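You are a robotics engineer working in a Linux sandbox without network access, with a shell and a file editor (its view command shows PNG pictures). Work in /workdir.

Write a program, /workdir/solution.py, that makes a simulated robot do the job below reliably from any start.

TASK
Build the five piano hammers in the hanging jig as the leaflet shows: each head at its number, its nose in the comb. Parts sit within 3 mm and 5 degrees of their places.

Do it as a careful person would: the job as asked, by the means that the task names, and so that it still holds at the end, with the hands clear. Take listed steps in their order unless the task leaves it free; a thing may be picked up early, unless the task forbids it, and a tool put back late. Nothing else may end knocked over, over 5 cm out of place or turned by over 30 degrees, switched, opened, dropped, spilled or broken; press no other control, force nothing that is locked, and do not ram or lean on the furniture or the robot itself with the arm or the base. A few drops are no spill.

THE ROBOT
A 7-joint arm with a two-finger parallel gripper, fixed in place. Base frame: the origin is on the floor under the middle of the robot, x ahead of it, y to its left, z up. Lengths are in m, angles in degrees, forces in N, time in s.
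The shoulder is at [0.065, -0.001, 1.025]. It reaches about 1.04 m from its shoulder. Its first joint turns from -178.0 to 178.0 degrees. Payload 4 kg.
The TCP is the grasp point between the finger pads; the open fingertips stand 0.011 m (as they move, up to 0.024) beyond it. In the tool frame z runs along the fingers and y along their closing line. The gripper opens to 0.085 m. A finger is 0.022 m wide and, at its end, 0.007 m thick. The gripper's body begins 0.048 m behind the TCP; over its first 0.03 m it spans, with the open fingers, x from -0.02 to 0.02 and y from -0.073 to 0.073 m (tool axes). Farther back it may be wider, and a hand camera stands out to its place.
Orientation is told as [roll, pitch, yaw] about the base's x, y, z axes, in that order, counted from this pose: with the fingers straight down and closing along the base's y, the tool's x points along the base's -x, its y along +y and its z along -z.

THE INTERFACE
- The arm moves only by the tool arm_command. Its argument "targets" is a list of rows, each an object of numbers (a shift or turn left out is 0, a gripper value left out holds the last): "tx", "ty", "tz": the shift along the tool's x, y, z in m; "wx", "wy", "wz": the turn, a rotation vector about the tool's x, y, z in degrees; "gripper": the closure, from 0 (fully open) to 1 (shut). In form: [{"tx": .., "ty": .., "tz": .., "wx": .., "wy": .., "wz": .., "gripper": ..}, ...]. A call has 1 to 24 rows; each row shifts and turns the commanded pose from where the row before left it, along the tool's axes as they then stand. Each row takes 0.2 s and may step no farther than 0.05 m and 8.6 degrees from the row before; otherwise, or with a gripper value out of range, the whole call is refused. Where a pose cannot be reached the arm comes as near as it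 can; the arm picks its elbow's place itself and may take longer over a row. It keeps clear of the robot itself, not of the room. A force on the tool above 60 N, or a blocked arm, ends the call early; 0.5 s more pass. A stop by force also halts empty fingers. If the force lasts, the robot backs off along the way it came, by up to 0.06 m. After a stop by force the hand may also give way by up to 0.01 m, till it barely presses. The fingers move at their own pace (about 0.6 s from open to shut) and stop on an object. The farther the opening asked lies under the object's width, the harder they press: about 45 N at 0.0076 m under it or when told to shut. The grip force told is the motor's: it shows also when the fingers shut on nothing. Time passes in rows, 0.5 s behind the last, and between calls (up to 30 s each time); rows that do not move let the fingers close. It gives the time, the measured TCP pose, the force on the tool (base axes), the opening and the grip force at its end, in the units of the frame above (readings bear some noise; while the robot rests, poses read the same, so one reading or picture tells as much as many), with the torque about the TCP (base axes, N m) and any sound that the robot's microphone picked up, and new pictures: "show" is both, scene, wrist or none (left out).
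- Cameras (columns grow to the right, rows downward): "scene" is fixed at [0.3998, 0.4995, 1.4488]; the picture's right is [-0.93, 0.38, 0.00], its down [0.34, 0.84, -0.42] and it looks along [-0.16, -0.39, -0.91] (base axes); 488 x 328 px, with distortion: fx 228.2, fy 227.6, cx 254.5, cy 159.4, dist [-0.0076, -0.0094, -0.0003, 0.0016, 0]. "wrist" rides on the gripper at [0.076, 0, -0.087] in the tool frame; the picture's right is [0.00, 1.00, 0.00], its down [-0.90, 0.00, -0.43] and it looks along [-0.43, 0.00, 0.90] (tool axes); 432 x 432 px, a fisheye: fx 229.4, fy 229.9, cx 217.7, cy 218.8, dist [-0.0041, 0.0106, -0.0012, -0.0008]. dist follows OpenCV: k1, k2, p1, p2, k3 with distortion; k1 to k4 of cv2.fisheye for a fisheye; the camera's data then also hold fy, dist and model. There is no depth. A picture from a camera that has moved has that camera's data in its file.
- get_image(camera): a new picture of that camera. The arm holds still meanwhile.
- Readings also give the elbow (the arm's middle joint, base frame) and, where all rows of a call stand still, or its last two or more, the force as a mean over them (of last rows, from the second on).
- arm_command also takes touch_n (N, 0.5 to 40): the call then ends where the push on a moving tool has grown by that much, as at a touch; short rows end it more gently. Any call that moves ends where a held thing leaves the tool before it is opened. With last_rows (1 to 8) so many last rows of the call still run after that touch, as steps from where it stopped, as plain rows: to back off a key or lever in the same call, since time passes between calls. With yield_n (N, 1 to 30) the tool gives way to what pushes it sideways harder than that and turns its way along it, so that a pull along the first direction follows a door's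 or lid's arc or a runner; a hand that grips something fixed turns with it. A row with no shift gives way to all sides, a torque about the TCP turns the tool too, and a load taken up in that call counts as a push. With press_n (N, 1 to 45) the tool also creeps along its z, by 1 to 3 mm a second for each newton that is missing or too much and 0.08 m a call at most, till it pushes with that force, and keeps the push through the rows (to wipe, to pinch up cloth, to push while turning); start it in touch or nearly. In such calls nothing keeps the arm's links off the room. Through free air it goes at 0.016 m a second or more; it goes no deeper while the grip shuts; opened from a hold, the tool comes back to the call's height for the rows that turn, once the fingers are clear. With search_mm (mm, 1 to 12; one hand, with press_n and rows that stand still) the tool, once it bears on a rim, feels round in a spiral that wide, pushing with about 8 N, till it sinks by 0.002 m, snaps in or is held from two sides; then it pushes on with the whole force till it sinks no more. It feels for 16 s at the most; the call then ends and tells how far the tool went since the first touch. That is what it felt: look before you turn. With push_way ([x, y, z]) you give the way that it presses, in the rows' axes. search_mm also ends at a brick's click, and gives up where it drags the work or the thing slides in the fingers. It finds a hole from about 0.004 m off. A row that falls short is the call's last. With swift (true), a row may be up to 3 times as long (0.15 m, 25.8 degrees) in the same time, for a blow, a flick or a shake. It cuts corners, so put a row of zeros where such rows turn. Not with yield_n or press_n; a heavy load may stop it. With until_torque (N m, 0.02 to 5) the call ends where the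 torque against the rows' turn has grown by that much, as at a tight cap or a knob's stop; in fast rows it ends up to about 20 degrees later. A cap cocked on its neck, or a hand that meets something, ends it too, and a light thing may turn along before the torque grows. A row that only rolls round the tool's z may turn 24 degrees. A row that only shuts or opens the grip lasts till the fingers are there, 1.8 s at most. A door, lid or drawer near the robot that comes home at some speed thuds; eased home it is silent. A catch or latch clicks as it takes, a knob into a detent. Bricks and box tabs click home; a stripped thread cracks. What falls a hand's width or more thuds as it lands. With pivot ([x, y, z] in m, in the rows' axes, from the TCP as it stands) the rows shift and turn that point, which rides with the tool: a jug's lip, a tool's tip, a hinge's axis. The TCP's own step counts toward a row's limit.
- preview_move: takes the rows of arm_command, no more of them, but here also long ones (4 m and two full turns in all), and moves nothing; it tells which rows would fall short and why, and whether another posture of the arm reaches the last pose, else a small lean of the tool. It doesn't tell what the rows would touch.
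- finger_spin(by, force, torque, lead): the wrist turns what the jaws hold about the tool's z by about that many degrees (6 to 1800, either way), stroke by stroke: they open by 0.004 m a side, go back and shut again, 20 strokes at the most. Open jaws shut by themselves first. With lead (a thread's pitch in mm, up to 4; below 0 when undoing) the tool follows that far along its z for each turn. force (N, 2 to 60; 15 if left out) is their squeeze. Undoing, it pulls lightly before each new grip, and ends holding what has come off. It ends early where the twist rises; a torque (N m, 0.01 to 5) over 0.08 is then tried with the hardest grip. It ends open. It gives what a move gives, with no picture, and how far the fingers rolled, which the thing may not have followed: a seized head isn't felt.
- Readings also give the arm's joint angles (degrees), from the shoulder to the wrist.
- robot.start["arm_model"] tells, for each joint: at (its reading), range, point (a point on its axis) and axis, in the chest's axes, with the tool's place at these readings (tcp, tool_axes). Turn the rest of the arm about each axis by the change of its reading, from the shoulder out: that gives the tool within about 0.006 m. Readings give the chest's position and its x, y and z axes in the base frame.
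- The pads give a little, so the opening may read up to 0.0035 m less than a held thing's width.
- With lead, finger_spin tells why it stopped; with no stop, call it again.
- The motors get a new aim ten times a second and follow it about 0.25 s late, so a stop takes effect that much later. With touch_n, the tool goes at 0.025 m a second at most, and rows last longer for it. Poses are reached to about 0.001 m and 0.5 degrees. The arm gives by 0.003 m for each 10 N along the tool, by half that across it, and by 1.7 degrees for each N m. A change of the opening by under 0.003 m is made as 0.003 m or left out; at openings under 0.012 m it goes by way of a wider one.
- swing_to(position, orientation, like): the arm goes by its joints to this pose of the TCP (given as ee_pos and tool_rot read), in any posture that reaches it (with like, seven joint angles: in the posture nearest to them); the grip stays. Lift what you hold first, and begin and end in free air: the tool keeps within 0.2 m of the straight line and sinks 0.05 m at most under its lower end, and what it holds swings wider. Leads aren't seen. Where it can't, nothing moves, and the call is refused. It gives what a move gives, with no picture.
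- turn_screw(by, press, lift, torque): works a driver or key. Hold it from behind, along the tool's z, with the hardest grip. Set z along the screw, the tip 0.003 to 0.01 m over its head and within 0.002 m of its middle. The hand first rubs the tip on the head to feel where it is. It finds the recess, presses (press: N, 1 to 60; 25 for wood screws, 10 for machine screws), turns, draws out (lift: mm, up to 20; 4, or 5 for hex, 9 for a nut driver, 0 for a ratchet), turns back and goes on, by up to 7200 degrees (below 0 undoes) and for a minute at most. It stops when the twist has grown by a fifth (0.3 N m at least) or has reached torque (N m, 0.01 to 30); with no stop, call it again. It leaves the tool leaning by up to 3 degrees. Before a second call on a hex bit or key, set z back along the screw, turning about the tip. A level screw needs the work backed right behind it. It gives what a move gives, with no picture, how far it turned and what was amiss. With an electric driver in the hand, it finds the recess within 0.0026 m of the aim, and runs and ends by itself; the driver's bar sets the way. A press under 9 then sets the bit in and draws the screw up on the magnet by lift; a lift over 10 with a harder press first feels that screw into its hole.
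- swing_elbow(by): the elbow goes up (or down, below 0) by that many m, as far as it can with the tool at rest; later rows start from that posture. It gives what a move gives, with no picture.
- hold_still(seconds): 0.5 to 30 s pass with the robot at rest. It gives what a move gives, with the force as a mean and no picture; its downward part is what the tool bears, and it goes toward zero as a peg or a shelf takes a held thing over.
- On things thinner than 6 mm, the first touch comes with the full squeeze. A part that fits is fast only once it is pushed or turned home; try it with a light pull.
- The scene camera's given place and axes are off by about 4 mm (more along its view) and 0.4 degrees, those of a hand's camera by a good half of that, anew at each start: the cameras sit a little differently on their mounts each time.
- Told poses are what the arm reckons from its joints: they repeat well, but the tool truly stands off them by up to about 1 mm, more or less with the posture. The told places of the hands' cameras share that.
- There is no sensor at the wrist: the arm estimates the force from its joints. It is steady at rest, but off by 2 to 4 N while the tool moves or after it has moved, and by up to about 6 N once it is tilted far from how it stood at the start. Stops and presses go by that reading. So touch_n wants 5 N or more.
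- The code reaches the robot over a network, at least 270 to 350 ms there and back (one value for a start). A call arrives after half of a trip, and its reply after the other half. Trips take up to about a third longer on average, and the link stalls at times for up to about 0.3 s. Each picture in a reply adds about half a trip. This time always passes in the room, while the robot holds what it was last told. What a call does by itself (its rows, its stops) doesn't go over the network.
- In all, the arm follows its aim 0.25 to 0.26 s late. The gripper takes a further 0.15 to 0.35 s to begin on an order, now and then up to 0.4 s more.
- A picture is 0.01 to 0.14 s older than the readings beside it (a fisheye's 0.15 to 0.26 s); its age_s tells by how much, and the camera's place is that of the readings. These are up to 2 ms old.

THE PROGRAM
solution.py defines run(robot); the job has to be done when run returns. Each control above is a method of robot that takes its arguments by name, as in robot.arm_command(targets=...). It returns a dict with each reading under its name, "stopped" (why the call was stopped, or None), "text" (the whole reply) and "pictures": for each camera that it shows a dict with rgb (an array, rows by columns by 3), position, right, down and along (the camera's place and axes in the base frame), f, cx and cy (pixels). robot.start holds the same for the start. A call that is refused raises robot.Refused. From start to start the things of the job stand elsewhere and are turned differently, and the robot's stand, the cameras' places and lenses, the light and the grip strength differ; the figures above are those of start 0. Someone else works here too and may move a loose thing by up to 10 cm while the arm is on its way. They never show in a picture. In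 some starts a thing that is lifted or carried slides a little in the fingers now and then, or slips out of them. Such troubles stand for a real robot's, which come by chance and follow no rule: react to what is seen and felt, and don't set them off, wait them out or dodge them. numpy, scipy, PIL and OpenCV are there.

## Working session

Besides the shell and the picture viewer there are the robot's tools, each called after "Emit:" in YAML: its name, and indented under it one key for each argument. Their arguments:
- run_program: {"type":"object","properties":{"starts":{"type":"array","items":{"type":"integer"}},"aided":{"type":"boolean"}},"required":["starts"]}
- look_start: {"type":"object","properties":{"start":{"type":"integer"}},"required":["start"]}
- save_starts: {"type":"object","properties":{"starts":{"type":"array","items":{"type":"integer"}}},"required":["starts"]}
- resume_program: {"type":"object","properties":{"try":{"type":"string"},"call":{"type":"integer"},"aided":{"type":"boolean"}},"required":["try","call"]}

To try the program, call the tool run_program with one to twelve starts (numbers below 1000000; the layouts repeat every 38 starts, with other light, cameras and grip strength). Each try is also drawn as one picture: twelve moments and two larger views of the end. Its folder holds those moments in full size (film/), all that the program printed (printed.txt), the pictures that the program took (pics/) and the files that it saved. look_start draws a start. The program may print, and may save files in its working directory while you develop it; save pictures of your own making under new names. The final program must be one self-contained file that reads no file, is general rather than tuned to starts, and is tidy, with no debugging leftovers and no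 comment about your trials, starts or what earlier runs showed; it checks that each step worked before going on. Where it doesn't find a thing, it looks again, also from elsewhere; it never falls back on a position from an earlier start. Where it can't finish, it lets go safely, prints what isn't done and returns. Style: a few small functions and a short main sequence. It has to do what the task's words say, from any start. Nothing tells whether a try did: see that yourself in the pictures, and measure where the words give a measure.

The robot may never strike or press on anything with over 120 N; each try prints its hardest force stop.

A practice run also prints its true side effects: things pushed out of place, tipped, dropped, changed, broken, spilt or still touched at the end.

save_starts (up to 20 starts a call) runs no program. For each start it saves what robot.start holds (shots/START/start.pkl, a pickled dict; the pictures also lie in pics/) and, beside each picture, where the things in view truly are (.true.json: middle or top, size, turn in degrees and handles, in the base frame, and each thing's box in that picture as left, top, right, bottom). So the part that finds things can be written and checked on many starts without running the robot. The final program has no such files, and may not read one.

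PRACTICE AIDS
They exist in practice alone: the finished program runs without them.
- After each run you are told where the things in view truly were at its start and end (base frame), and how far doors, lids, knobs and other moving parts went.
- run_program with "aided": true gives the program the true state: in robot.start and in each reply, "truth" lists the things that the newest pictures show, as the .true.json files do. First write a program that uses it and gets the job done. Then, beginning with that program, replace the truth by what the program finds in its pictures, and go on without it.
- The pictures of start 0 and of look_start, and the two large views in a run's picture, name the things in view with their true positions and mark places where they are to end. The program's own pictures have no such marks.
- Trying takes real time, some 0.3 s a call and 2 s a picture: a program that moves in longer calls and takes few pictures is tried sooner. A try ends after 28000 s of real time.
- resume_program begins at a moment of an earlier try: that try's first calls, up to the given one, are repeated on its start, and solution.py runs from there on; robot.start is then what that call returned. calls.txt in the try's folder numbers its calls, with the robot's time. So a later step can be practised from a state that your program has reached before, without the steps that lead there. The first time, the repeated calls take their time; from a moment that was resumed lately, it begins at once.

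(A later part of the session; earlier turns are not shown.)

```bash
cd /workdir && cat src/p3*
```

```text
# ---------------------------------------------------------------- seeing

# Each material's colour relative to the table's, and how much its hue and its brightness vary.
PALETTE = np.array([
    (1.00, 1.00, 1.00, 0.03, 0.28), (1.42, 1.17, 0.83, 0.08, 0.35), (0.85, 0.59, 0.43, 0.09, 0.40),
    (1.57, 1.49, 1.35, 0.05, 0.35), (0.85, 0.57, 0.18, 0.20, 0.45), (0.36, 0.31, 0.25, 0.15, 0.45),
    (1.30, 0.36, 0.37, 0.13, 0.35), (0.43, 0.82, 0.50, 0.13, 0.40), (0.40, 0.50, 0.90, 0.14, 0.40),
    (1.55, 1.12, 0.35, 0.16, 0.40), (0.92, 0.50, 1.00, 0.13, 0.40)], np.float32)
ODD_COLOUR = 0.018  # the likelihood of a colour that fits no material
SURE = 45  # the difference in colour marks that settles what a pixel shows
# How far a fit may shift and turn a thing.
FLAT = np.array([5, 5, 0.01, 0.01, 0.01, 5])
FREE = np.array([5.0, 5, 5, 5, 5, 5])
IN_HOLE = np.array([2, 2, 0.1, 1, 1, 0.01])


@lru_cache
def fisheye(size, focal, centre, distortion):
    """Each pixel's direction in the camera's axes, and the lens as a polynomial in the half angle's tangent."""
    offset = (lattice(*map(np.arange, size))[:, ::-1] - centre) / focal
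    angle = radius = norm(offset, axis=1)
    for _ in range(5):
        angle = radius / (1 + np.polyval([*distortion[::-1], 0], angle ** 2))
    rays, tangent = np.c_[unit(offset) * np.sin(angle)[:, None], np.cos(angle)], np.tan(angle / 2)
    some = (angle > 0.01) & (angle < 1.1)
    return rays.reshape(*size, 3).astype(np.float32), np.polyfit(tangent[some] ** 2, radius[some] / tangent[some], 3).tolist()


class View:
    """A wrist picture with the camera's pose and the hand as it stood."""

    def __init__(self, picture, mount, hand):
        axes = np.transpose([picture["right"], picture["down"], picture["along"]])
        self.told = frame(np.multiply(picture["position"], 1000), Rotation.from_matrix(axes).as_matrix())
        self.pose, self.hand = self.told @ mount, hand
        self.focal, self.centre = (float(picture["f"]), float(picture["fy"])), (float(picture["cx"]), float(picture["cy"]))
        self.image = cv2.GaussianBlur(picture["rgb"].astype(np.float32), (0, 0), 0.6)
        self.size = self.image.shape[:2]
        self.rays, self.stretch = fisheye(self.size, self.focal, self.centre, tuple(map(float, picture["dist"][:4])))
        self.sink = -self.rays @ self.pose[2, :3].astype(np.float32)  # how steeply each pixel looks down

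    def lens(self, x, y, z):
        """The columns, rows and distances of points given in the camera's frame."""
        distance = np.sqrt(x * x + y * y + z * z)
        inverse = 1 / (distance + z + 1e-3)
        square, (a, b, c, d) = np.minimum((distance - z) * inverse, 0.7), self.stretch
        scale = inverse * (d + square * (c + square * (b + square * a)))
        return x * scale * self.focal[0] + self.centre[0], y * scale * self.focal[1] + self.centre[1], distance

    def project_at(self, poses, points):
        """The columns, rows and distances of a thing's points for each of its poses, and the camera's place in its frame."""
        local = (inv(self.pose) @ poses).astype(np.float32)
        x, y, z = (local[:, axis, :3] @ points.T.astype(np.float32) + local[:, axis, 3:] for axis in range(3))
        return *self.lens(x, y, z), -(local[:, :3, 3:] * local[:, :3, :3]).sum(1)

    def project(self, points):
        return np.stack(self.lens(*placed(inv(self.pose), points).T)[:2], -1)

    def index(self, columns, rows):
        """The numbers of the pixels nearest to these places."""
        height, width = self.size
        return (rows.clip(0, height - 1) + 0.5).astype(np.int32) * width + (columns.clip(0, width - 1) + 0.5).astype(np.int32)

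    def table_tone(self):
        """The colour of the grey that fills most of the view below."""
        pixels = self.image[(self.sink > 0.7) & (self.image[..., 1] > 70)][::3]
        hues, tone = np.log((pixels + 8) / (pixels[:, 1:2] + 8)), np.float32([137, 140, 138])
        for window in (0.16, 0.07, 0.04):
            grey = (abs(hues - np.log((tone + 8) / (tone[1] + 8))) < window).all(1)
            tone = np.median(pixels[grey], 0) if grey.sum() > 170 else tone
        return tone

    @cached_property
    def colours(self):
        """Marks for how well each material suits each pixel's colour: 15 times the log likelihood."""
        channels = np.moveaxis(self.image, -1, 0).copy()
        seen, burnt, tone = np.log(channels + 8), channels > 247, self.table_tone()
        maps = []
        for *colour, hue, light in PALETTE:
            ratio = seen - np.log(tone * colour + 8)[:, None, None]
            shade = np.where(burnt.any(0), ratio.max(0), ratio.mean(0))
            miss = (((ratio - shade) * ~burnt) ** 2).sum(0)
            likeness = np.exp(-np.minimum(miss / hue ** 2 + (shade / light) ** 2, 40) / 2) * (0.1 / hue) ** 2
            maps.append((15 * np.log(likeness + ODD_COLOUR)).astype(np.int8))
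        return np.array(maps + [np.max(maps, 0)])

    @cached_property
    def grain(self):
        """The edges in the picture as complex numbers: up to 1 in size, at twice the angle of the way across."""
        light = np.log(self.image + 8)
        slope = cv2.Sobel(light, -1, 1, 0) + 1j * cv2.Sobel(light, -1, 0, 1)
        grain = (slope ** 2).sum(2) / ((abs(slope) ** 2).sum(2) + 0.25)
        return cv2.GaussianBlur(grain.real, (0, 0), 1) + 1j * cv2.GaussianBlur(grain.imag, (0, 0), 1)


def in_relief(edges, eyes):
    """Which edge points lie on the outline or on a sharp corner, as seen from the eyes."""
    one, other = (eyes @ edges[:, side].T > (edges[:, 0] * edges[:, side]).sum(1) for side in (2, 3))
    return (one != other) | (one & ((edges[:, 2] * edges[:, 3]).sum(1) < 0.8))


class Sight:
    """A view set against the things already known, to look for one more in it."""

    def __init__(self, view, known):
        self.view = view
        self.depth = np.float32(view.pose[2, 3] - TABLE_HEIGHT) / np.maximum(view.sink, 0.05)
        self.depth[view.rays[..., 2] < 0.53] = 0
        self.depth[:2] = self.depth[-2:] = self.depth[:, :2] = self.depth[:, -2:] = 0
        self.material = np.full(view.size, TABLE, np.uint8)
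        for thing in [view.hand, *known]:
            self.paint(thing)

    def paint(self, thing):
        """Enter a thing in the distance and the material expected at each pixel."""
        view, camera = self.view, inv(thing.pose) @ self.view.pose
        for prism in thing.shape.prisms:
            if thing is view.hand and prism.corners[:, 2].max() < -80:
                continue
            lines = np.divmod(view.index(*view.lens(*placed(inv(camera), prism.corners).T)[:2]), view.size[1])
            rim = 2 + np.ptp(lines, axis=1).max() // 5
            window = tuple(slice(max(line.min() - rim, 0), line.max() + rim) for line in lines)
            depth = self.depth[window]
            reach = prism.entry(camera, view.rays[window].reshape(-1, 3)).reshape(depth.shape)
            self.material[window][reach < depth] = ANY_COLOUR if thing.shape is LEAFLET else prism.material
            np.minimum(depth, reach, out=depth)
        vars(self).pop("gains", None)

    @cached_property
    def gains(self):
        """How much better each material explains each pixel than the known things do."""
        colours = self.view.colours
        return (colours - np.take_along_axis(colours, self.material[None], 0)).clip(-SURE, SURE)

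    def locate(self, points):
        """The numbers of the pixels that show the points, and whether nothing known hides them."""
        columns, rows, distance = self.view.lens(*placed(inv(self.view.pose), points).T.astype(np.float32))
        where = self.view.index(columns, rows)
        return where, distance < self.depth.take(where) + 4

    def votes(self, spots, shape):
        """How well the picture shows the shape's first mark at the spots and the others close by; and which it sees."""
        gains = [cv2.blur(np.maximum(self.gains[mark] / np.float32(SURE), -0.3), (3, 3)) for mark in shape.marks]
        if shape in HEADS:
            _, patches, sizes, _ = cv2.connectedComponentsWithStats(np.uint8(gains[0] > 0))
            lengths = sizes[:, 2:4].max(1) * (self.view.pose[2, 3] - TABLE_HEIGHT - 30) / self.view.focal[0]
            too_long = lengths > 1.4 * norm(np.ptp(shape.faces[shape.faces[:, 7] == shape.marks[0], :3], axis=0))
            gains[0][cv2.dilate(np.uint8(too_long[patches] & (patches > 0)), np.ones((5, 5))) > 0] = -0.3
        if len(gains) > 1:
            gains = [cv2.dilate(gain, np.ones((size, size))) for gain, size in zip(gains, (5, 21, 41))]
        where, visible = self.locate(spots)
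        return np.min(gains, 0).take(where), visible

    def colour_match(self, faces, poses):
        """For each pose: the evidence, from -1 to 1, summed over the visible faces; and their area in pixels."""
        view, points, normals = self.view, faces[:, :3], faces[:, 3:6]
        columns, rows, distance, eyes = view.project_at(poses, points)
        where, facing = view.index(columns, rows), eyes @ normals.T - (points * normals).sum(1)
        area = np.maximum(facing, 0) * (distance < self.depth.take(where) + 4) / (distance * distance * distance)
        gain = self.gains.take(where + faces[:, 7].astype(np.int32) * self.depth.size)
        return np.array([(gain * area) @ faces[:, 6] / SURE, area @ faces[:, 6]]) * view.focal[0] ** 2

    def grain_match(self, edges, poses):
        """For each pose: how well the picture's edges run along these, summed over the pixels that 1 mm of each takes."""
        columns, rows, distance, eyes = self.view.project_at(poses, edges[:, 0])
        ahead = self.view.project_at(poses, edges[:, 0] + edges[:, 1])
        where, along = self.view.index(columns, rows), ahead[0] - columns - 1j * (ahead[1] - rows)
        agreement = -(self.view.grain.take(where) * along * along).real / (abs(along) + 1e-6) - 0.15 * abs(along)
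        return (agreement * (in_relief(edges, eyes) & (distance < self.depth.take(where) + 4))).sum(1)

    def outline(self, thing):
        """The thing's visible edge points (in its own frame), their pixels and the directions across them."""
        edges, view = thing.shape.edges, self.view
        eye = (inv(thing.pose) @ view.pose)[:3, 3]
        edges = edges[in_relief(edges, eye)]
        rays = edges[:, 0] + 0.1 * (edges[:, 2] + edges[:, 3]) - eye
        pixels = view.project(placed(thing.pose, edges[:, 0]))
        along = view.project(placed(thing.pose, edges[:, 0] + edges[:, 1])) - pixels
        distance = norm(rays, axis=1)
        clear = (thing.shape.entry(frame(eye, np.eye(3)), unit(rays)) > distance - 0.05) & (norm(along, axis=1) > 0.2)
        nearby = pixels[:, None] + [(0, 0), (1, 1), (1, -1), (-1, 1), (-1, -1)]
        clear &= distance < self.depth.take(view.index(*nearby.T)).min(0) + 8
        return edges[clear, 0], pixels[clear], unit(along[clear])[:, ::-1] * (1, -1)

    def edge_match(self, thing, reach):
        """For each visible edge point: the nearest edge in the picture, within reach pixels, and its weight."""
        points, pixels, across = self.outline(thing)
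        if not len(points):
            return points, pixels, across, np.zeros(0)
        offsets = np.arange(-reach - 0.75, reach + 0.8, 0.25)
        profile = 0
        for aside in (-1, 0, 1):
            spots = (pixels + aside * across[:, ::-1] * (1, -1))[:, None] + across[:, None] * offsets[:, None]
            profile = profile + cv2.remap(self.view.image, spots.astype(np.float32), None, cv2.INTER_CUBIC) / 3
        slope = np.sqrt((profile[:, 4:] - profile[:, :-4]) ** 2 @ np.ones(3, np.float32))
        before, peak, after, offsets = slope[:, :-2], slope[:, 1:-1], slope[:, 2:], offsets[3:-3]
        merit = np.where((peak >= before) & (peak > after), np.sqrt(peak) * np.exp(-0.85 * (offsets / reach) ** 2), 0)
        best = np.arange(len(points)), merit.argmax(1)
        offset = offsets[best[1]] + (before - after)[best] / np.minimum((before - 2 * peak + after)[best], -1e-6) / 8
        weight = np.minimum(peak[best] / 30, 1) * (merit[best] > 0) * (peak[best] > 6)
        return points, pixels + across * np.where(weight > 0, offset, 0)[:, None], across, weight


def least_squares(misses, start, leeway, scale):
    """A robust Gauss-Newton step for values that lie within about leeway of zero."""
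    first = misses(start)
    slopes = np.transpose([(misses(start + step) - first) / 0.01 for step in np.eye(len(start)) * 0.01])
    change = np.zeros(len(start))
    for _ in range(6):
        weighted = slopes.T * 2 / (1 + ((first + slopes @ change) / scale) ** 2)
        change = -np.linalg.solve(weighted @ slopes + np.diag(leeway ** -2.0), weighted @ first + start / leeway ** 2)
    return start + change


def fit_edges(thing, sights, leeway, reaches=(3, 2, 1.5, 1.5), pivot=None):
    """The thing, shifted and turned about the pivot (or its origin) so that its edges lie on the pictures'.
    Six more leeways also correct the views' camera."""
    leeway, values = np.array(leeway, float), np.zeros(len(leeway))
    pivot = pose(*thing.pose[:3, 3]) if pivot is None else pivot
    cameras, own = [sight.view.pose for sight in sights], inv(pivot) @ thing.pose

    def misses(values):
        T, mount, out = pivot @ twist(values[:6]) @ own, twist(values[6:]) if len(values) > 6 else np.eye(4), [[]]
        for sight, camera, (points, pixels, across, weight) in zip(sights, cameras, matches):
            sight.view.pose = camera @ mount
            out.append(((sight.view.project(placed(T, points)) - pixels) * across).sum(1) * weight)
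        return np.concatenate(out)

    for reach in reaches:
        matches = [sight.edge_match(thing, reach) for sight in sights]
        values = least_squares(misses, values, leeway, 0.25 * reach)
        misses(values)
        thing = thing.at(pivot @ twist(values[:6]) @ own)
    return thing


def edge_support(thing, sights):
    """The share of the thing's visible edge points that lie on an edge in the pictures."""
    hits = []
    for sight in sights:
        points, pixels, _, weight = sight.edge_match(thing, 2)
        hits += list((weight > 0.3) & (norm(sight.view.project(placed(thing.pose, points)) - pixels, axis=1) < 0.8))
    return sum(hits) / (len(hits) + 5)


def colour_match(faces, poses, sights):
    return sum((sight.colour_match(faces, poses) for sight in sights), np.zeros((2, len(poses))))


def colour_support(thing, sights):
    gain, area = colour_match(thing.shape.faces, thing.pose[None], sights)[:, 0]
    return gain / (area + 20)


def support(thing, sights):
    return edge_support(thing, sights) + colour_support(thing, sights) / 2


def merits(shape, poses, sights, faces, edges):
    """For each pose: how well these faces and edges of the shape suit the pictures, in pixels."""
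    if len(poses) > 100:
        return np.concatenate([merits(shape, half, sights, faces, edges) for half in np.array_split(poses, 2)])
    gain, area = colour_match(faces, poses, sights)
    grain = sum(sight.grain_match(edges, poses) for sight in sights if shape in PARTS)
    weight = 5 * shape.step * len(faces) / len(shape.faces) * len(shape.edges) / len(edges)
    return gain + weight * grain - 0.03 * np.maximum(-12 - lowest(shape, poses), 0) * area


def fit_roughly(shape, poses, sights, spread, keep=8):
    """Improve the best of the poses by ever smaller random steps."""
    sample = rng.permutation(shape.faces)[:450 if shape in PARTS else 250], rng.permutation(shape.edges)[:200]
    marks = merits(shape, poses, sights, *sample)
    for done in np.linspace(0, 1, 12):
        poses = poses[np.argsort(-marks)[:max(2, round(keep * (1 - done)))], None]
        steps = rng.normal(size=(len(poses), 24, 6)) * spread * 0.15 ** done * rng.random((len(poses), 24, 1))
        steps[:, 0] = 0
        pivots = frame(placed(poses, shape.middle[None])[..., 0, :], np.eye(3))
        young = pivots @ twist(steps) @ inv(pivots) @ poses
        marks = merits(shape, young.reshape(-1, 4, 4), sights, *sample).reshape(len(poses), -1)
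        poses, marks = young[np.arange(len(poses)), marks.argmax(1)], marks.max(1)
    return Thing(shape, poses[marks.argmax()])


def head_colour(thing, sights):
    """Which of the five colours a head's band and underfelt show."""
    faces = thing.shape.faces[thing.shape.faces[:, 7] >= RED]
    gains = []
    for colour in range(RED, PURPLE + 1):
        faces[:, 7] = colour
        gains.append(colour_match(faces, thing.pose[None], sights)[0, 0])
    return RED + np.argmax(gains)


def borne_out(thing, sights):
    """Whether the pictures show the thing where it is said to be."""
    colour, edges = colour_support(thing, sights), edge_support(thing, sights)
    note("   fit", thing.shape.name, thing.middle.round(), "tilt %.0f colour %.2f edges %.2f views %d" % (tilt(thing.pose), colour, edges, len(sights)))  #DEV
    if thing.shape in HEADS and head_colour(thing, sights) != thing.shape.marks[0]:
        return False
    return colour > thing.shape.least_colour and edges > thing.shape.least_edges


def still_there(thing, sights):
    """Whether the pictures leave it possible that a known thing is where it was."""
    if sum(len(sight.outline(thing)[0]) for sight in sights) < 25:
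        return True
    note("   still?", thing.shape.name, len(sights), "%.2f" % edge_support(fit_edges(thing, sights, FLAT / 4, (2, 1.5)), sights))  #DEV
    return edge_support(fit_edges(thing, sights, FLAT / 4, (2, 1.5)), sights) > (0.25 if len(sights) == 1 else 0.4)


def nearest(sights, point, count=4):
    """The closest of the sights that show what is just over the point."""
    sights = [sight for sight in sights if sight.locate(point[None] + 15 * UP)[1][0]]
    return sorted(sights, key=lambda sight: norm(sight.view.pose[:3, 3] - point))[:count]


def leeway_of(part):
    """How a part can have been misjudged, by the way it stands."""
    if part.shape is SHANK and tilt(part.pose) < 5:
        return IN_HOLE
    on_a_face = any(way[2, :3] @ part.pose[2, :3] > 0.9999 for way in stances(part.shape))
    return FLAT if on_a_face and abs(lowest(part.shape, part.pose)) < 0.1 else FREE / 2


def refit(part, sights):
    """The part as it best suits the pictures close to its pose; a head may prove to be the other way up."""
    part = fit_edges(part, sights, leeway_of(part), (5, 3, 2, 1.5, 1.5))
    if part.shape in HEADS:
        return max(part, part.at(part.pose @ pose(roll=180)), key=lambda head: colour_support(head, sights))
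    return part


def guesses(shape, spots, ways):
    """Poses that put some of the shape's first mark at the spots: on the table in one of the ways, or else anyhow."""
    axes = Rotation.from_quat(rng.normal(size=(len(spots), 4)) * ((0, 0, 1, 1) if ways else 1)).as_matrix()
    axes = axes @ rng.choice(ways or [np.eye(4)], len(spots))[:, :3, :3]
    own = rng.choice(shape.faces[shape.faces[:, 7] == shape.marks[0], :3], len(spots))
    poses = frame(spots + rng.normal(size=spots.shape) * 4 - (axes @ own[..., None])[..., 0], axes)
    return shifted(poses, -np.outer(lowest(shape, poses), UP)) if ways else poses


def fit_part(shape, spot, sights):
    """The best fit of the shape at the spot: upright, else lying on the table, else any way up."""
    best = None
    for ways, count in ((stances(shape)[:1], 400), (stances(shape)[1:], 1000), *[((), 1500)] * 6):
        poses = guesses(shape, np.tile(spot, (count, 1)), ways)
        part = refit(fit_roughly(shape, poses, sights, (5, 5, 0, 0, 0, 15) if ways else (5, 5, 5, 17, 17, 17)), sights)
        if not best or support(part, sights) > support(best, sights) + 0.03:
            best = part
        if support(best, sights) > 1.1 or not ways and support(best, sights) < 0.55:
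            break
    return best


def poll(shape, sights, spots):
    """How well the views agree that the shape's colours are at each spot."""
    gain, visible = np.swapaxes([sight.votes(spots, shape) for sight in sights], 0, 1)
    return (gain * visible).sum(0) / (visible.sum(0) + 1)


def find_fixture(shape, sights, spots):
    """A large thing that stands on the table, or None."""
    chances = np.maximum(poll(shape, sights, spots), 0.001).astype(float) ** 2
    spread, fits = np.array([np.ptp(shape.corners) / 12] * 2 + [0, 0, 0, 12]), []
    while len(fits) < 4 and not any(edge_support(fit, sights) > 0.65 for fit in fits):
        poses = guesses(shape, rng.choice(spots, 3000, p=chances / chances.sum()), stances(shape))
        fit = fit_edges(fit_roughly(shape, poses, sights, spread, keep=20), sights, FLAT, (14, 10, 7, 5, 3, 2, 2))
        fits += [fit, fit.at(fit.pose @ pose(yaw=180))] if shape is BOARD else [fit]
    best = max(fits, key=lambda fit: support(fit, sights))
    return best if borne_out(best, sights) else None


def find_parts(shape, sights, spots, doubts):
    """Yields parts of the shape from the spots where most views show its colours; poor fits join the doubts."""
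    votes, tried = poll(shape, sights, spots), np.zeros(len(spots), bool)
    for _ in range(12):
        best = np.where(tried, -1, votes).argmax()
        if votes[best] < 0.04:
            return
        tried |= norm(spots[:, :2] - spots[best, :2], axis=1) < 14
        near = nearest(sights, spots[best], 5)
        if borne_out(part := fit_part(shape, spots[best], near), near):
            yield part
            votes = poll(shape, sights, spots)
        else:
            doubts.append((support(part, near), part))
```

```bash
cd /workdir && cat src/p4* src/p5*
```

```text
# ---------------------------------------------------------------- the arm

FINGERS_DOWN = pose(pitch=180)
FULL_OPENING = 85


class Setback(Exception):
    """A step did not go as planned."""


class Linkage:
    """The arm's seven joints, as the robot describes them; angles are in radians here."""

    SPARE = np.radians([20, 10, 20, 8, 25, 10, 35])
    CENTRING = np.array([0, 0, 1, 0, 0.5, 0, 0])

    def __init__(self, start):
        model = start["arm_model"]
        chest = frame(np.multiply(start["chest position"], 1000), np.transpose(start["chest axes"]))
        tool_axes = Rotation.from_matrix(np.transpose(model["tool_axes"])).as_matrix()
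        self.tool = chest @ frame(np.multiply(model["tcp"], 1000), tool_axes)
        self.points = placed(chest, np.multiply(model["point"], 1000))
        self.axes = unit(turned(chest, np.array(model["axis"])))
        self.crosses = np.cross(np.eye(3), self.axes[:, None])
        self.angles = np.radians(model["at"])
        self.low, self.high = np.radians(model["range"]).T
        shoulder, elbow, wrist = self.points[1::2]
        self.base = self.points[0] * (1, 1, 0)
        self.shoulder = self.base + shoulder * UP
        self.span = 0.96 * (norm(elbow - shoulder) + norm(wrist - elbow))
        self.hand_length = norm(self.tool[:3, 3] - wrist)

    def within_reach(self, tools):
        """The tool poses, drawn in toward the robot as far as the arm's length asks."""
        wrists = tools[..., :3, 3] - self.hand_length * tools[..., :3, 2] - self.shoulder
        outward = wrists * (1, 1, 0)
        excess = norm(outward, axis=-1) - np.sqrt(np.maximum(self.span ** 2 - wrists[..., 2] ** 2, 0))
        return shifted(tools, -np.maximum(excess, 0)[..., None] * unit(outward))

    def forward(self, angles):
        """For each row of angles: the tool's pose, and each joint's place and axis."""
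        change = (angles - self.angles).T[..., None, None]
        crosses = self.crosses[:, None]
        turns = np.eye(3) + np.sin(change) * crosses + (1 - np.cos(change)) * (crosses @ crosses)
        turn, shift, points, axes = np.tile(np.eye(3), (len(angles), 1, 1)), 0, [], []
        for point, axis, own_turn in zip(self.points, self.axes, turns):
            points.append(turn @ point + shift)
            axes.append(turn @ axis)
            turn = turn @ own_turn
            shift = points[-1] - turn @ point
        return frame(shift, turn) @ self.tool, np.stack(points, 1), np.stack(axes, 1)

    def solve(self, tools, angles):
        """From the given angles on: angles that reach the tool poses, and the strain (huge if out of reach)."""
        for _ in range(35):
            now, points, axes = self.forward(angles)
            turn = Rotation.from_matrix(tools[:, :3, :3] @ now[:, :3, :3].swapaxes(1, 2)).as_rotvec()
            miss = np.c_[0.4 * (tools - now)[:, :3, 3], 100 * turn]
            slopes = np.concatenate([0.4 * np.cross(axes, now[:, None, :3, 3] - points), 100 * axes], 2)
            beyond = angles - np.clip(angles, self.low + self.SPARE, self.high - self.SPARE)
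            stiffness = (beyond != 0) * (1.5 / self.SPARE) ** 2
            strain = ((angles * self.CENTRING) ** 2 + stiffness * beyond ** 2).sum(1) + 10 * (miss ** 2).sum(1)
            normal = slopes @ slopes.swapaxes(1, 2) + (self.CENTRING ** 2 + stiffness + 1)[:, None] * np.eye(7)
            pull = slopes @ miss[..., None] - (angles * self.CENTRING ** 2 + stiffness * beyond)[..., None]
            step = np.linalg.solve(normal, pull)[..., 0]
            angles = np.clip(angles + step / np.maximum(1, abs(step).max(1, keepdims=True) / 0.4), self.low, self.high)
        return angles, strain

    def postures(self, tools, present=None):
        """The easiest angles for each tool pose and their strain; angles near the present ones are preferred."""
        x, y, _ = (tools[:, :3, 3] - self.base).T
        seeds = np.radians([[[0, 30, 0, 95, 0, 60, roll]] for roll in (100, -100)]) + np.outer(np.arctan2(y, x), np.eye(7)[0])
        angles, strain = self.solve(np.tile(tools, (2, 1, 1)), seeds.reshape(-1, 7))
        effort = strain if present is None else strain + 0.2 * abs(angles - present).max(1)
        best = effort.reshape(2, -1).argmin(0) * len(tools) + np.arange(len(tools))
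        return angles[best], strain[best]


class Arm:
    """The robot's controls, with a watch on what the fingers hold."""

    def __init__(self, robot):
        self.robot, self.reading, self.linkage = robot, robot.start, Linkage(robot.start)
        self.mount = np.eye(4)  # the wrist camera's true pose in its told frame
        self.load = None  # the thing in the fingers, in the tool frame

    @property
    def pose(self):
        return pose(*np.multiply(self.reading["ee_pos"], 1000), *self.reading["tool_rot"]) @ FINGERS_DOWN

    @property
    def angles(self):
        return np.radians(self.reading["joint angles"])

    @property
    def opening(self):
        return int(np.clip(round(self.reading["grip_width"] * 1000), 0, FULL_OPENING))

    def order(self, control, **arguments):
        """Give one order; tells whether it ran to its end."""
        self.reading = control(**arguments)
        if self.reading["stopped"]: note("  stopped:", self.reading["stopped"])  #DEV
        if self.load and self.opening < 2:
            self.load, lost = None, self.load
            raise Setback(f"the {lost.shape.name} slipped out of the fingers")
        return not self.reading["stopped"]

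    def line(self, goal, step=40, **options):
        """Move straight by what lies between the measured pose and the goal; tells whether nothing stopped it."""
        start = self.pose
        shift, turn = (goal - start)[:3, 3], difference(start, goal)[3:]
        parts = np.linspace(0, 1, int(max(norm(shift) / step, norm(turn) / 8)) + 2)
        poses = shifted(start @ twist(np.outer(parts, [0, 0, 0, *turn])), np.outer(parts, shift))
        steps = [difference(*pair) / (1000, 1000, 1000, 1, 1, 1) for pair in zip(poses, poses[1:])]
        rows = [dict(zip(("tx", "ty", "tz", "wx", "wy", "wz"), step.tolist())) for step in steps]
        rows += [{}] * (2 if "show" in options else 1)
        return all(self.order(self.robot.arm_command, targets=rows[first:first + 24], **options)
                   for first in range(0, len(rows), 24))

    def move(self, goal, **options):
        """Move straight to the goal and make sure that the tool got there."""
        for _ in range(3):
            if not self.line(goal, **options):
                raise Setback(f"the hand was stopped ({self.reading['stopped']})")
            if norm(difference(self.pose, goal)) < 2.5:
                return
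            note("  off", difference(self.pose, goal).round(1), self.reading["joint angles"])  #DEV
        raise Setback("a pose could not be reached")

    def swing(self, tools, angles):
        """Go by the joints to the last of the tool poses; straight through them all if the robot finds no such way."""
        orientation = Rotation.from_matrix((tools[-1] @ inv(FINGERS_DOWN))[:3, :3]).as_euler("xyz", degrees=True)
        try:
            if not self.order(self.robot.swing_to, position=(tools[-1, :3, 3] / 1000).tolist(),
                              orientation=orientation.tolist(), like=np.degrees(angles).tolist()):
                raise Setback(f"the arm was stopped ({self.reading['stopped']})")
        except self.robot.Refused:
            note("  swing refused", np.degrees(angles).round(), self.reading["joint angles"])  #DEV
            for tool in tools:
                self.move(tool)

    def press(self, travel, give):
        """Push down in short steps until the tool stays behind by give, then take the load off; tells how far it went."""
        top, pushed, behind = self.pose[2, 3], 0, 0
        while behind < give and pushed < travel + 4 + give:
            step = 1 if behind > give - 1.8 else 2
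            self.line(shifted(self.pose, -step * UP))
            pushed += step
            behind = pushed - (top - self.pose[2, 3])
            note("   press", pushed, "behind %.1f" % behind, self.pose[:2, 3].round(1), self.reading["wrist_force"], self.reading.get("sound", ""))  #DEV
        sunk = top - self.pose[2, 3]
        self.line(shifted(self.pose, max(behind - 0.5, 0) * UP))
        return sunk

    def grip(self, opening):
        self.load = None
        self.order(self.robot.arm_command, targets=[{"gripper": 1 - opening / FULL_OPENING}, {}, {}])

    def look(self, goal, **options):
        """Move to the goal and take a picture there."""
        self.move(goal, show="wrist", **options)
        return View(self.reading["pictures"]["wrist"], self.mount, Thing(hand_shape(self.opening), self.pose))


# ---------------------------------------------------------------- planning

DRAWS = (0, 35, -35)
DRAW_LIFT = 4
STRAIGHT_LIFT = 30
LOOKING_HEIGHT = 55
SAFE_HEIGHT = 190


@dataclass(eq=False)
class Contact:
    """Two opposite faces of a part that the pads can close on; the pose's y is the closing line."""
    pose: np.ndarray
    width: float
    cost: float = 0


@dataclass(eq=False)
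class Reach:
    """How the hand comes down from a top pose to a part, and leaves again. The last stretch is plumb;
    where the part lies under something, a level draw from the side follows it."""
    cost: float
    part: Thing
    tool: np.ndarray
    opening: int
    top: np.ndarray
    draw: np.ndarray

    def above(self, height):
        way = (self.top - self.tool)[:3, 3] - self.draw - STRAIGHT_LIFT * UP
        slant = max(height - STRAIGHT_LIFT, 0) * way / way[2]
        return shifted(self.tool, self.draw * min(height / DRAW_LIFT, 1) + min(height, STRAIGHT_LIFT) * UP + slant)

    def at_level(self, level):
        """The pose on the way at which the part is that high over the table, but at looking height at the least."""
        return self.above(max(level - lowest(self.part.shape, self.part.pose), LOOKING_HEIGHT))

    @property
    def grasp(self):
        return inv(self.part.pose) @ self.tool


@dataclass(eq=False)
class Transfer:
    """How a part is taken and where it is put."""
    part: Thing
    contact: Contact
    taking: Reach
    placing: Reach


def head_contacts(head):
    height = np.ptp(head.corners[:, 2])
    return [Contact(pose(z=2.6), 10.6), Contact(pose(21.1, yaw=90), 77.2, 1), Contact(pose(roll=90), 14.4, 1),
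            Contact(pose(36, roll=90), height, 2), Contact(pose(36, 0, height / 5), 10.5, 2)]


# A part is fitted by its first contact; the others serve to move it and turn it over.
CONTACTS = {head: head_contacts(head) for head in HEADS}
CONTACTS[BUTT] = [Contact(pose(z=26), 12), Contact(pose(-13, 0, 27, yaw=90), 48, 1), Contact(pose(z=18, roll=90), 36, 1)]
CONTACTS[SHANK] = [Contact(pose(z=104), 5.7), Contact(pose(z=57.5), 5.7, 1)]
# Where on the pads a contact may lie: aside from their middle, and back from their ends.
PAD_SPOTS = lattice([0, -3, 3, -5, 5, -7, 7, -9, 9], [8, 5.5, 3.5, 2.3, 1.3])
PAD_COSTS = (PAD_SPOTS[:, 0] / 6) ** 2 + 12 / PAD_SPOTS[:, 1] - 1.5


@lru_cache
def grasps(contact):
    """Tool poses on a contact, in the part's frame: one row for each direction, one column for each pad spot."""
    directions = np.array([pose(pitch=pitch) @ pose(yaw=yaw) for pitch in range(0, 360, 5) for yaw in (0, 180)])
    spots = np.array([pose(-aside, 0, back - fingertip(contact.width)) for aside, back in PAD_SPOTS])
    return contact.pose @ directions[:, None] @ spots


def alike(thing, either_end=False):
    """All poses in which the thing would look as it does: a shank may be spun, and turned end for end."""
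    if thing.shape is not SHANK:
        return thing.pose[None]
    lies = 20 < tilt(thing.pose) < 160
    level = np.degrees(np.arctan2(thing.pose[2, 1], thing.pose[2, 0])) * lies
    ends = [np.eye(4), pose(z=115, pitch=180)][:1 + either_end]
    return np.array([thing.pose @ pose(yaw=level + spin) @ end for spin in range(0, 360, 360 if lies else 30) for end in ends])


def resting(shape, turn):
    """The pose that puts the shape, turned so, on the ground with its middle over the origin."""
    T = frame(np.zeros(3), turn[:3, :3]) @ pose(*-shape.middle)
    return shifted(T, -placed(T, shape.corners)[:, 2].min() * UP)


def rests(shape):
    """The ways to set a part down, each with the disorder that remains."""
    if shape is SHANK:
        return [(resting(shape, pose(pitch=90)), 1)]
    return [(resting(shape, pose(roll=roll)), int(roll != 0)) for roll in (0, 90, -90)]


def lean_cost(tools):
    lean = 180 - tilt(tools)
    return np.where(lean < 72, (lean / 30) ** 2, np.inf)


def around(corners, points):
    """The points that lie within 30 mm of the box round the corners."""
    for axis, (low, high) in enumerate(zip(corners.min(0) - 30, corners.max(0) + 30)):
        points = points.compress((points[:, axis] > low) & (points[:, axis] < high), 0)
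    return points


class Space:
    """The free room over the bench, and the ways to take a part through it."""

    def __init__(self, linkage, things, clutter):
        self.linkage = linkage
        self.fixtures = [thing for thing in things if thing.shape not in PARTS]
        self.points = np.vstack([clutter] + [placed(thing.pose, thing.shape.cloud) for thing in things])

    def gap(self, shape, T, points=None):
        """How near the shape at this pose comes to anything, up to 30 mm."""
        corners, points = placed(T, shape.corners), self.points if points is None else points
        gaps = [shape.gap(around(shape.corners, placed(inv(T), around(corners, points)))).min(initial=30)]
        for fixture in self.fixtures:
            if len(near := around(fixture.shape.corners, placed(inv(fixture.pose), corners))):
                gaps.append(fixture.shape.gap(near).min())
        return min(lowest(shape, T), *gaps)

    def is_free(self, tools, opening, load, margin):
        """Whether the hand and its load keep the margin at all these tool poses."""
        return all(self.gap(hand_shape(opening), tool) > margin and
                   (not load or self.gap(load.shape, tool @ load.pose) > margin) for tool in tools)

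    def clearance(self, reach):
        """The least room that the open hand has along a reach; zero if the part would catch on something."""
        part, least, drawn = reach.part, 30, reach.draw.any()
        points = np.vstack([self.points, placed(part.pose, part.shape.cloud)])
        for height in np.r_[[1, 2, 3, 4] * int(drawn), 0:reach.top[2, 3] - reach.tool[2, 3]:10]:
            tool = reach.above(height)
            least = min(least, self.gap(hand_shape(reach.opening), tool, points) + 2.5 * (height < 3))
            free = height >= (10 if drawn else STRAIGHT_LIFT)
            if least < 2 or free and self.gap(part.shape, tool @ inv(reach.grasp)) < 0.5:
                return 0
        return least

    def reach(self, part, grasp, width, draws=(0,)):
        """The safest way for the hand to a part that stands so, or None."""
        tool, best = part.pose @ grasp, None
        if self.gap(hand_shape(round(width)), tool) < 0.25:
            return None
        height = max(SAFE_HEIGHT - lowest(part.shape, part.pose), 90)
        slants = [(0, 0), -tool[:2, 2] / max(-tool[2, 2], 0.7), (0.5, 0), (-0.5, 0), (0, 0.5), (0, -0.5)]
        ways = [(min(k, 2) + (play < 15) + 3 * bool(draw), play, draw, k)
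                for play in (15, 8) for draw in draws for k in range(2 if draw else 6)]
        for cost, play, draw, k in sorted(ways):
            if best and best.cost <= cost:
                break
            draw = draw * unit(np.cross(tool[:3, 1], UP))
            top = shifted(tool, draw + np.r_[np.multiply(slants[k], height - STRAIGHT_LIFT), height])
            reach = Reach(cost, part, tool, min(round(width + play), FULL_OPENING), self.linkage.within_reach(top), draw)
            if room := self.clearance(reach):
                reach.cost += (max(6 - room, 0) / 2) ** 2
                best = min(best or reach, reach, key=lambda reach: reach.cost)
        return best

    def best_reach(self, shape, poses, costs, grasp, width, limit=np.inf, draws=(0,)):
        """The cheapest reach with this grasp to a part at any of the poses, or None."""
        lifted = shifted(poses @ grasp, STRAIGHT_LIFT * UP)
        excess = norm((self.linkage.within_reach(lifted) - lifted)[:, :3, 3], axis=1)
        costs, best = np.where(excess < 12, costs + excess / 2, np.inf), None
        hopeful = np.argsort(costs)[:min(60, (costs < limit).sum())]
        if not len(hopeful):
            return None
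        poses, strain = poses[hopeful], self.linkage.postures(poses[hopeful] @ grasp)[1]
        costs = np.where(strain < 8, costs[hopeful] + strain, np.inf)
        for k in np.argsort(costs)[:30]:
            if costs[k] >= limit:
                break
            reach = self.reach(Thing(shape, poses[k]), grasp, width, draws)
            if reach and reach.cost + costs[k] < limit:
                best, limit = reach, reach.cost + costs[k]
                best.cost = limit
        return best

    def placing(self, shape, goals, costs, grasp, width, limit=np.inf):
        """The cheapest reach to set a held part at a goal, raised as the hand needs, the camera toward the robot."""
        tools = goals @ grasp
        rise = max(0, 1 - lowest(hand_shape(round(width)), tools[0]))
        outward = (unit(tools[:, :2, 3] - self.linkage.base[:2]) * tools[:, :2, 0]).sum(1)
        return self.best_reach(shape, shifted(goals, rise * UP), costs + 1.5 * (1 + outward), grasp, width, limit)

    def pad_spot(self, tools, start, goal, width):
        """Of one direction's grasps, the one that has most pad on the part and clears what is under it; and its cost."""
        hand, picks = hand_shape(round(width)), start @ tools
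        tips = placed(picks, lattice([-11, 11], [-width / 2 - 5, width / 2 + 5], [fingertip(width)])).reshape(-1, 3)
        gaps = np.min([lowest(hand, picks)] + [thing.gap(tips).reshape(-1, 4).min(1) for thing in self.fixtures], 0)
        rise = np.maximum(1 - lowest(hand, goal @ tools), 0)
        costs = np.where((gaps > 0.3) & (rise < 9), PAD_COSTS + 1 / np.maximum(gaps, 0.3) + rise / 2, np.inf)
        return tools[costs.argmin()], costs.min()

    def transfer(self, part, contacts, goals, goal_costs, limit):
        """A good way to take the part to one of the goals, or None. The camera has to see a shank's foot."""
        options, starts = [], alike(part, either_end=True)
        for contact in contacts:
            tools = grasps(contact)
            ends = goals[0] @ tools[:, 0]
            leans = contact.cost + lean_cost(starts[:, None] @ tools[:, 0]) + lean_cost(ends)
            leans += 12 * np.maximum(ends[:, 2, 0], 0) * (part.shape is SHANK)
            options += [(leans[i, k], contact, starts[i], tools[k]) for i, k in np.argwhere(leans < np.inf)]
        best, patience = None, 8
        for cost, contact, start, tools in sorted(options, key=lambda option: option[0]):
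            if patience == 0 or cost + goal_costs.min() >= limit:
                break
            grasp, spot_cost = self.pad_spot(tools, start, goals[0], contact.width)
            taking = self.best_reach(part.shape, start[None], cost + spot_cost, grasp, contact.width,
                                     limit - goal_costs.min(), DRAWS)
            placing = taking and self.placing(part.shape, goals, taking.cost + goal_costs, grasp, contact.width, limit)
            if placing:
                best, limit = Transfer(part, contact, taking, placing), placing.cost - 0.2
            patience -= bool(best and taking)
        return best

    def free_places(self, spots, origin, rest):
        """Poses for a resting part at the roomiest of the spots near the origin, and what each costs.
        A lying part should point across the arm's way, since the hand has to lean toward its top."""
        room = KDTree(self.points[:, :2]).query(spots[:, :2])[0]
        radius = norm(spots[:, :2] - self.linkage.base[:2], axis=1)
        costs = (np.maximum(90 - room, 0) / 15) ** 2 + norm(spots - origin, axis=1) / 200
        costs += ((radius - np.clip(radius, 330, 600)) / 30) ** 2 + rng.random(len(spots))
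        best, yaws = np.argsort(costs)[:12], range(0, 360, 30)
        poses = np.array([pose(*spot, yaw=yaw) @ rest for spot in spots[best] for yaw in yaws])
        along = (unit(poses[:, :2, 3] - self.linkage.base[:2]) * poses[:, :2, 2]).sum(1)
        return poses, np.repeat(costs[best], len(yaws)) + 4 * along ** 2
```

```bash
cd /workdir && cat src/p6*
```

```text
# ---------------------------------------------------------------- knowing the bench

WORK_AREA = np.array([(-240, -360), (310, 360)])
# Where the TCP goes to look the bench over, in the jig's frame: place, pitch and yaw.
SURVEY = [(0, 0, 380, 0, 0), (-80, -170, 260, -10, 20), (-90, -200, 240, 0, -90), (130, -150, 290, 0, -90),
          (0, 40, 215, 0, -90), (-130, 100, 220, 0, -90), (-80, 170, 260, -10, -20), (-90, 200, 240, 0, 90),
          (130, 150, 290, 0, 90), (0, -40, 215, 0, 90), (-130, -100, 220, 0, 90)]


def on_board(board, shape, sights):
    """Yields the head if it hangs on one of the board's pegs."""
    for peg in PEGS:
        head = Thing(shape, board.pose @ pose(*peg, 39.5, pitch=3))
        near = nearest(sights, head.middle, 6)
        if colour_support(head, near) > -0.2 and head_colour(head, near) == shape.marks[0]:
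            if borne_out(head := refit(head, near), near):
                yield head


def in_block(block, sights):
    """Yields the shanks that stand in the block."""
    for y in range(-80, 81, 40):
        shank = Thing(SHANK, block.pose @ pose(0, y, 6))
        near = nearest(sights, shank.middle, 6)
        if edge_support(shank := fit_edges(shank, near, IN_HOLE / 2), near) > 0.5:
            yield shank


class Bench:
    """What is known of the bench, and the moves that depend on it."""

    def __init__(self, arm):
        self.arm, self.jig = arm, None
        self.loose, self.seated = [], {}
        self.doubts = []  # parts that may lie somewhere and want a closer look, each with how likely it is
        self.column = arm.linkage.base + [(*point, z) for point in oval((0, 0), 55, 55) for z in range(700, 1100, 20)]
        self.clutter = self.column
        self.descent = None  # the reach along which the hand has come down

    def things(self, *but):
        return [thing for thing in (self.jig, *self.seated.values(), *self.loose) if thing and thing not in but]

    def space(self, *but):
        return Space(self.arm.linkage, self.things(*but), self.clutter)

    def spots(self, heights, step=5, rim=0):
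        """Points over the work area."""
        x, y = (np.arange(low - rim, high + rim, step) for low, high in WORK_AREA.T)
        return placed(self.jig.pose, lattice(x, y, heights))

    def sight(self, view, but=None):
        load = self.arm.load
        return Sight(view, self.things(but) + ([load.at(view.hand.pose @ load.pose)] if load and load is not but else []))

    def missing(self, shape):
        return (5 if shape in (BUTT, SHANK) else 1) > sum(thing.shape is shape for thing in self.things())

    def doubt(self, part):
        """Have a part looked for anew, from close by."""
        self.loose.remove(part)
        self.doubts.append((np.inf, part))

    def rise(self, goal=None):
        """Go back up the way the hand came down, to its top or to a pose on it."""
        arm, reach, self.descent = self.arm, self.descent, None
        if reach:
            if reach.draw.any() and arm.pose[2, 3] < reach.tool[2, 3] + DRAW_LIFT:
                arm.move(reach.above(DRAW_LIFT), step=10, touch_n=10)
            lift = reach.tool[2, 3] + STRAIGHT_LIFT - arm.pose[2, 3]
            if lift > 3:
                arm.move(shifted(arm.pose, lift * UP), step=10)
            arm.move(reach.top if goal is None else goal)

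    def cross(self, start, end):
        """Go to the start and swing over to the end, if there is room all the way; tells whether there is."""
        arm, linkage = self.arm, self.arm.linkage
        first, _ = linkage.solve(start[None], arm.angles[None])
        last, strain = linkage.postures(end[None], arm.angles)
        legs = int(abs((last - first) / (1, 1, 1.5, 1, 1.5, 1, 2.2)).max()) + 1
        angles = np.linspace(first[0], last[0], 24 * legs + 1)
        tools = linkage.forward(angles)[0]
        if strain > 20 or not self.space().is_free(tools, arm.opening, arm.load, 16):
            return False
        self.rise(start)
        if norm(difference(arm.pose, start)) > 2.5:
            arm.move(start)
        for k in range(24, len(tools), 24):
            arm.swing(tools[k - 18:k + 1:6], angles[k])
        return True

    def go_over(self, goal):
        """Take the hand up, and across at a safe height to over the goal."""
        self.rise()
        for level in TABLE_HEIGHT + np.arange(SAFE_HEIGHT - 50, 520, 25):
            ends = np.array([shifted(T, max(level - T[2, 3], 0) * UP) for T in (self.arm.pose, goal)])
            if self.cross(*self.arm.linkage.within_reach(ends)):
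                return
        raise Setback("there is no free way for the arm")

    def carry(self, reach):
        """Take the load over to a reach as low as there is room, so that it cannot fall far.
        The last stretch may come in from the front."""
        arm, space = self.arm, self.space()
        for level, front in lattice(range(55, SAFE_HEIGHT, 22), (0, 60)):
            way = shifted(reach.at_level(level), np.outer(np.linspace(front, 0, 5), -self.jig.pose[:3, 0]))
            start = self.descent.at_level(level) if self.descent else arm.pose
            if space.is_free(way, arm.opening, arm.load, 6) and self.cross(start, way[0]):
                note("  carried at", level, front)  #DEV
                arm.move(way[-1], step=20)
                break
        else:
            note("  carried high")  #DEV
            self.go_over(reach.top)
            arm.move(reach.top)
        self.descent = reach

    def look_from(self, goal):
        self.go_over(goal)
        return self.arm.look(goal)

    def look_near(self, goal):
        """A picture from the goal or from as close above it as the arm gets, in a list that may be empty."""
        linkage, space = self.arm.linkage, self.space()
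        goals = linkage.within_reach(shifted(goal, np.outer(range(195, -1, -15), UP)))
        goals = np.array([*takewhile(lambda goal: space.is_free([goal], FULL_OPENING, None, 20), goals)])
        return [self.look_from(goal) for goal in goals[linkage.postures(goals)[1] < 10][-1:]] if len(goals) else []

    def check_below(self, reach, views):
        """See that nothing round the foot of a reach has been moved."""
        sights = [self.sight(view) for view in views]
        for thing in self.loose:
            if thing.shape is not LEAFLET and norm((thing.middle - reach.tool[:3, 3])[:2]) < 170 and not still_there(thing, sights):
                self.loose.remove(thing)
                raise Setback(f"the {thing.shape.name} has moved")

    def views_below(self):
        """Pictures from looking height on the present reach, and from both sides of it where there is room."""
        arm, space, tool = self.arm, self.space(), self.descent.above(LOOKING_HEIGHT)
        views = [arm.look(tool, step=25)]
        for side in (-1, 1):
            way = arm.linkage.within_reach(shifted(tool, np.outer([10, 20, 30], side * unit(tool[:3, 1] * (1, 1, 0)))))
            if space.is_free(way, arm.opening, arm.load, 6):
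                views.append(arm.look(way[-1]))
        arm.move(tool)
        return views

    def views_over(self, spread):
        """Pictures of the whole work area, from places that are varied by the spread."""
        views = []
        for x, y, z, pitch, yaw in SURVEY:
            x, y, yaw = rng.uniform(-spread, spread, 3) + (x, y, yaw)
            views += self.look_near(self.jig.pose @ pose(x, y, z, 0, pitch, yaw) @ FINGERS_DOWN)
        return views

    def views_of_doubts(self):
        """Close pictures from four sides of the two likeliest places of parts that are still missing."""
        views, places = [], []
        for _, part in sorted(self.doubts, key=lambda doubt: -doubt[0]):
            if self.missing(part.shape) and len(places) < 2 and all(norm(part.middle - place) > 50 for place in places):
                places.append(part.middle)
                for yaw in (-90, 0, 90, 180):
                    views += self.look_near(frame(part.middle + 75 * UP, self.jig.pose[:3, :3]) @ pose(yaw=yaw) @ FINGERS_DOWN)
        self.doubts = []
        return views

    def find_jig(self):
        """Look down from high up all round the front of the robot until the jig shows."""
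        arm, base, sights = self.arm, self.arm.linkage.base, []
        arm.move(arm.linkage.within_reach(shifted(arm.pose, max(TABLE_HEIGHT + 410 - arm.pose[2, 3], 0) * UP)))
        spots = base + lattice(*[np.arange(-800, 800, 8)] * 2, [TABLE_HEIGHT + 28])
        spots = spots[abs(norm(spots[:, :2] - base[:2], axis=1) - 500) < 250]
        for bearing in sorted(range(-130, 71, 40), key=lambda bearing: abs(bearing - np.degrees(arm.angles[0]))):
            goal = pose(*base, yaw=bearing + rng.uniform(-5, 5)) @ pose(400, 0, TABLE_HEIGHT + 410, yaw=-30) @ FINGERS_DOWN
            sights.append(Sight(self.look_from(goal), []))
            if jig := find_fixture(JIG, sights[-2:], spots):
                return jig
        raise Setback("the jig is not to be seen")

    def calibrate(self):
        """Find the jig, and fit its place and the way the camera sits on the hand to views from all round."""
        self.jig = self.find_jig()
        unknown = lattice(range(-300, 500, 20), range(-500, 500, 20), [165])
        unknown[unknown[:, 0] > 200, 2] = 265
        self.clutter = np.vstack([self.column, placed(self.jig.pose, unknown)])
        views = self.views_over(0)
        sights = [Sight(view, []) for view in views]
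        self.jig = fit_edges(self.jig, sights, [*2 * FLAT, 2, 2, 4, 0.3, 0.3, 0.3], (8, 6, 5, 4, 3, 2, 1.5, 1.5))
        if not borne_out(self.jig, sights):
            raise Setback("the jig is not where it seemed to be")
        self.arm.mount = inv(views[0].told) @ views[0].pose
        note("jig", self.jig.pose[:3, 3].round(1), "%.1f" % heading(self.jig.pose), "mount", difference(np.eye(4), self.arm.mount).round(2), "support %.2f" % edge_support(self.jig, sights))  #DEV
        return views

    def survey(self):
        """Look the bench over, from further places if need be, until every part is accounted for."""
        self.rise()
        self.arm.grip(FULL_OPENING)
        views = self.calibrate() if np.allclose(self.arm.mount, np.eye(4)) else self.views_over(0)
        self.forget_moved(views)
        for spread in (0, 50, 80):
            views += self.views_of_doubts() or (self.views_over(spread) if spread else [])
            self.search(views, spread)
            if not any(map(self.missing, PARTS)):
                return

    def forget_moved(self, views):
        """Keep only the things that the views still show. A seated part may lean, and vouches for the one under it."""
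        sights = [self.sight(view) for view in views]
        note("  gone", [(thing.shape.name, thing.middle.round()) for thing in self.things(self.jig) if not still_there(thing, nearest(sights, thing.middle))])  #DEV
        self.loose = [thing for thing in self.loose if still_there(thing, nearest(sights, thing.middle))]
        for seat, part in reversed([*self.seated.items()]):
            near = nearest(sights, part.middle)
            if not still_there(part, near):
                fits = [fit_edges(guess, near, FREE, (12, 8, 5, 3, 2)) for guess in (part, part.at(self.jig.pose @ seat.pose))]
                part.pose = max(fits, key=lambda fit: edge_support(fit, near)).pose
                note("  askew", seat.name, difference(self.jig.pose @ seat.pose, part.pose).round(1), edge_support(part, near))  #DEV
                if edge_support(part, near) < 0.5 and not any(other.under is seat for other in self.seated):
                    del self.seated[seat]

    def search(self, views, rim):
        """Find the things that are missing, and the clutter."""
        sights = [self.sight(view) for view in views]

        def enter(shape, finds):
            while self.missing(shape) and (thing := next(finds, None)):
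                if shape not in PARTS or all(part.gap(thing.middle[None]) > 0 for part in self.things() if part.shape is shape):
                    note("  found", thing.shape.name, placed(inv(self.jig.pose), thing.middle[None])[0].round(), "tilt %.0f" % tilt(thing.pose))  #DEV
                    self.loose.append(thing)
                    for sight in sights:
                        sight.paint(thing)

        behind = placed(self.jig.pose, lattice(range(180, 400, 10), range(-200, 200, 10), [60]))
        for shape, spots in ((LEAFLET, behind), (BLOCK, self.spots([28], rim=rim)), (BOARD, self.spots([14], rim=rim))):
            if self.missing(shape):
                enter(shape, iter([find_fixture(shape, sights, spots)]))
        holders = {thing.shape: thing for thing in self.loose}
        if BLOCK in holders:
            enter(SHANK, in_block(holders[BLOCK], sights))
        if BOARD in holders:
            for shape in HEADS:
                enter(shape, on_board(holders[BOARD], shape, sights))
        over_jig = placed(self.jig.pose, lattice(range(-50, 95, 5), range(-130, 131, 5), range(46, 180, 12)))
        spots = np.vstack([self.spots([4, 12, 22, 34], rim=rim), over_jig])
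        for shape in (*HEADS, BUTT, SHANK):
            enter(shape, find_parts(shape, sights, spots, self.doubts))
        self.mark_clutter(sights)

    def mark_clutter(self, sights):
        """Keep off wherever no view shows the bare table; farther off outside the work area."""
        spots = self.spots([0], 8, 70)
        where, seen = zip(*(sight.locate(spots) for sight in sights))
        bare = [sight.view.colours[TABLE].take(pixels) > -30 for sight, pixels in zip(sights, where)]
        spots = spots[np.any(seen, 0) & ~np.logical_and(seen, bare).any(0)]
        spots = spots[np.min([thing.gap(spots + 5 * UP) for thing in self.things()], 0) > 7]
        outside = spots[abs(placed(inv(self.jig.pose), spots)[:, 1]) > WORK_AREA[1, 1] + 40]
        self.clutter = np.vstack([self.column, spots + 5 * UP, spots + 16 * UP, outside + 50 * UP, outside + 90 * UP])
```

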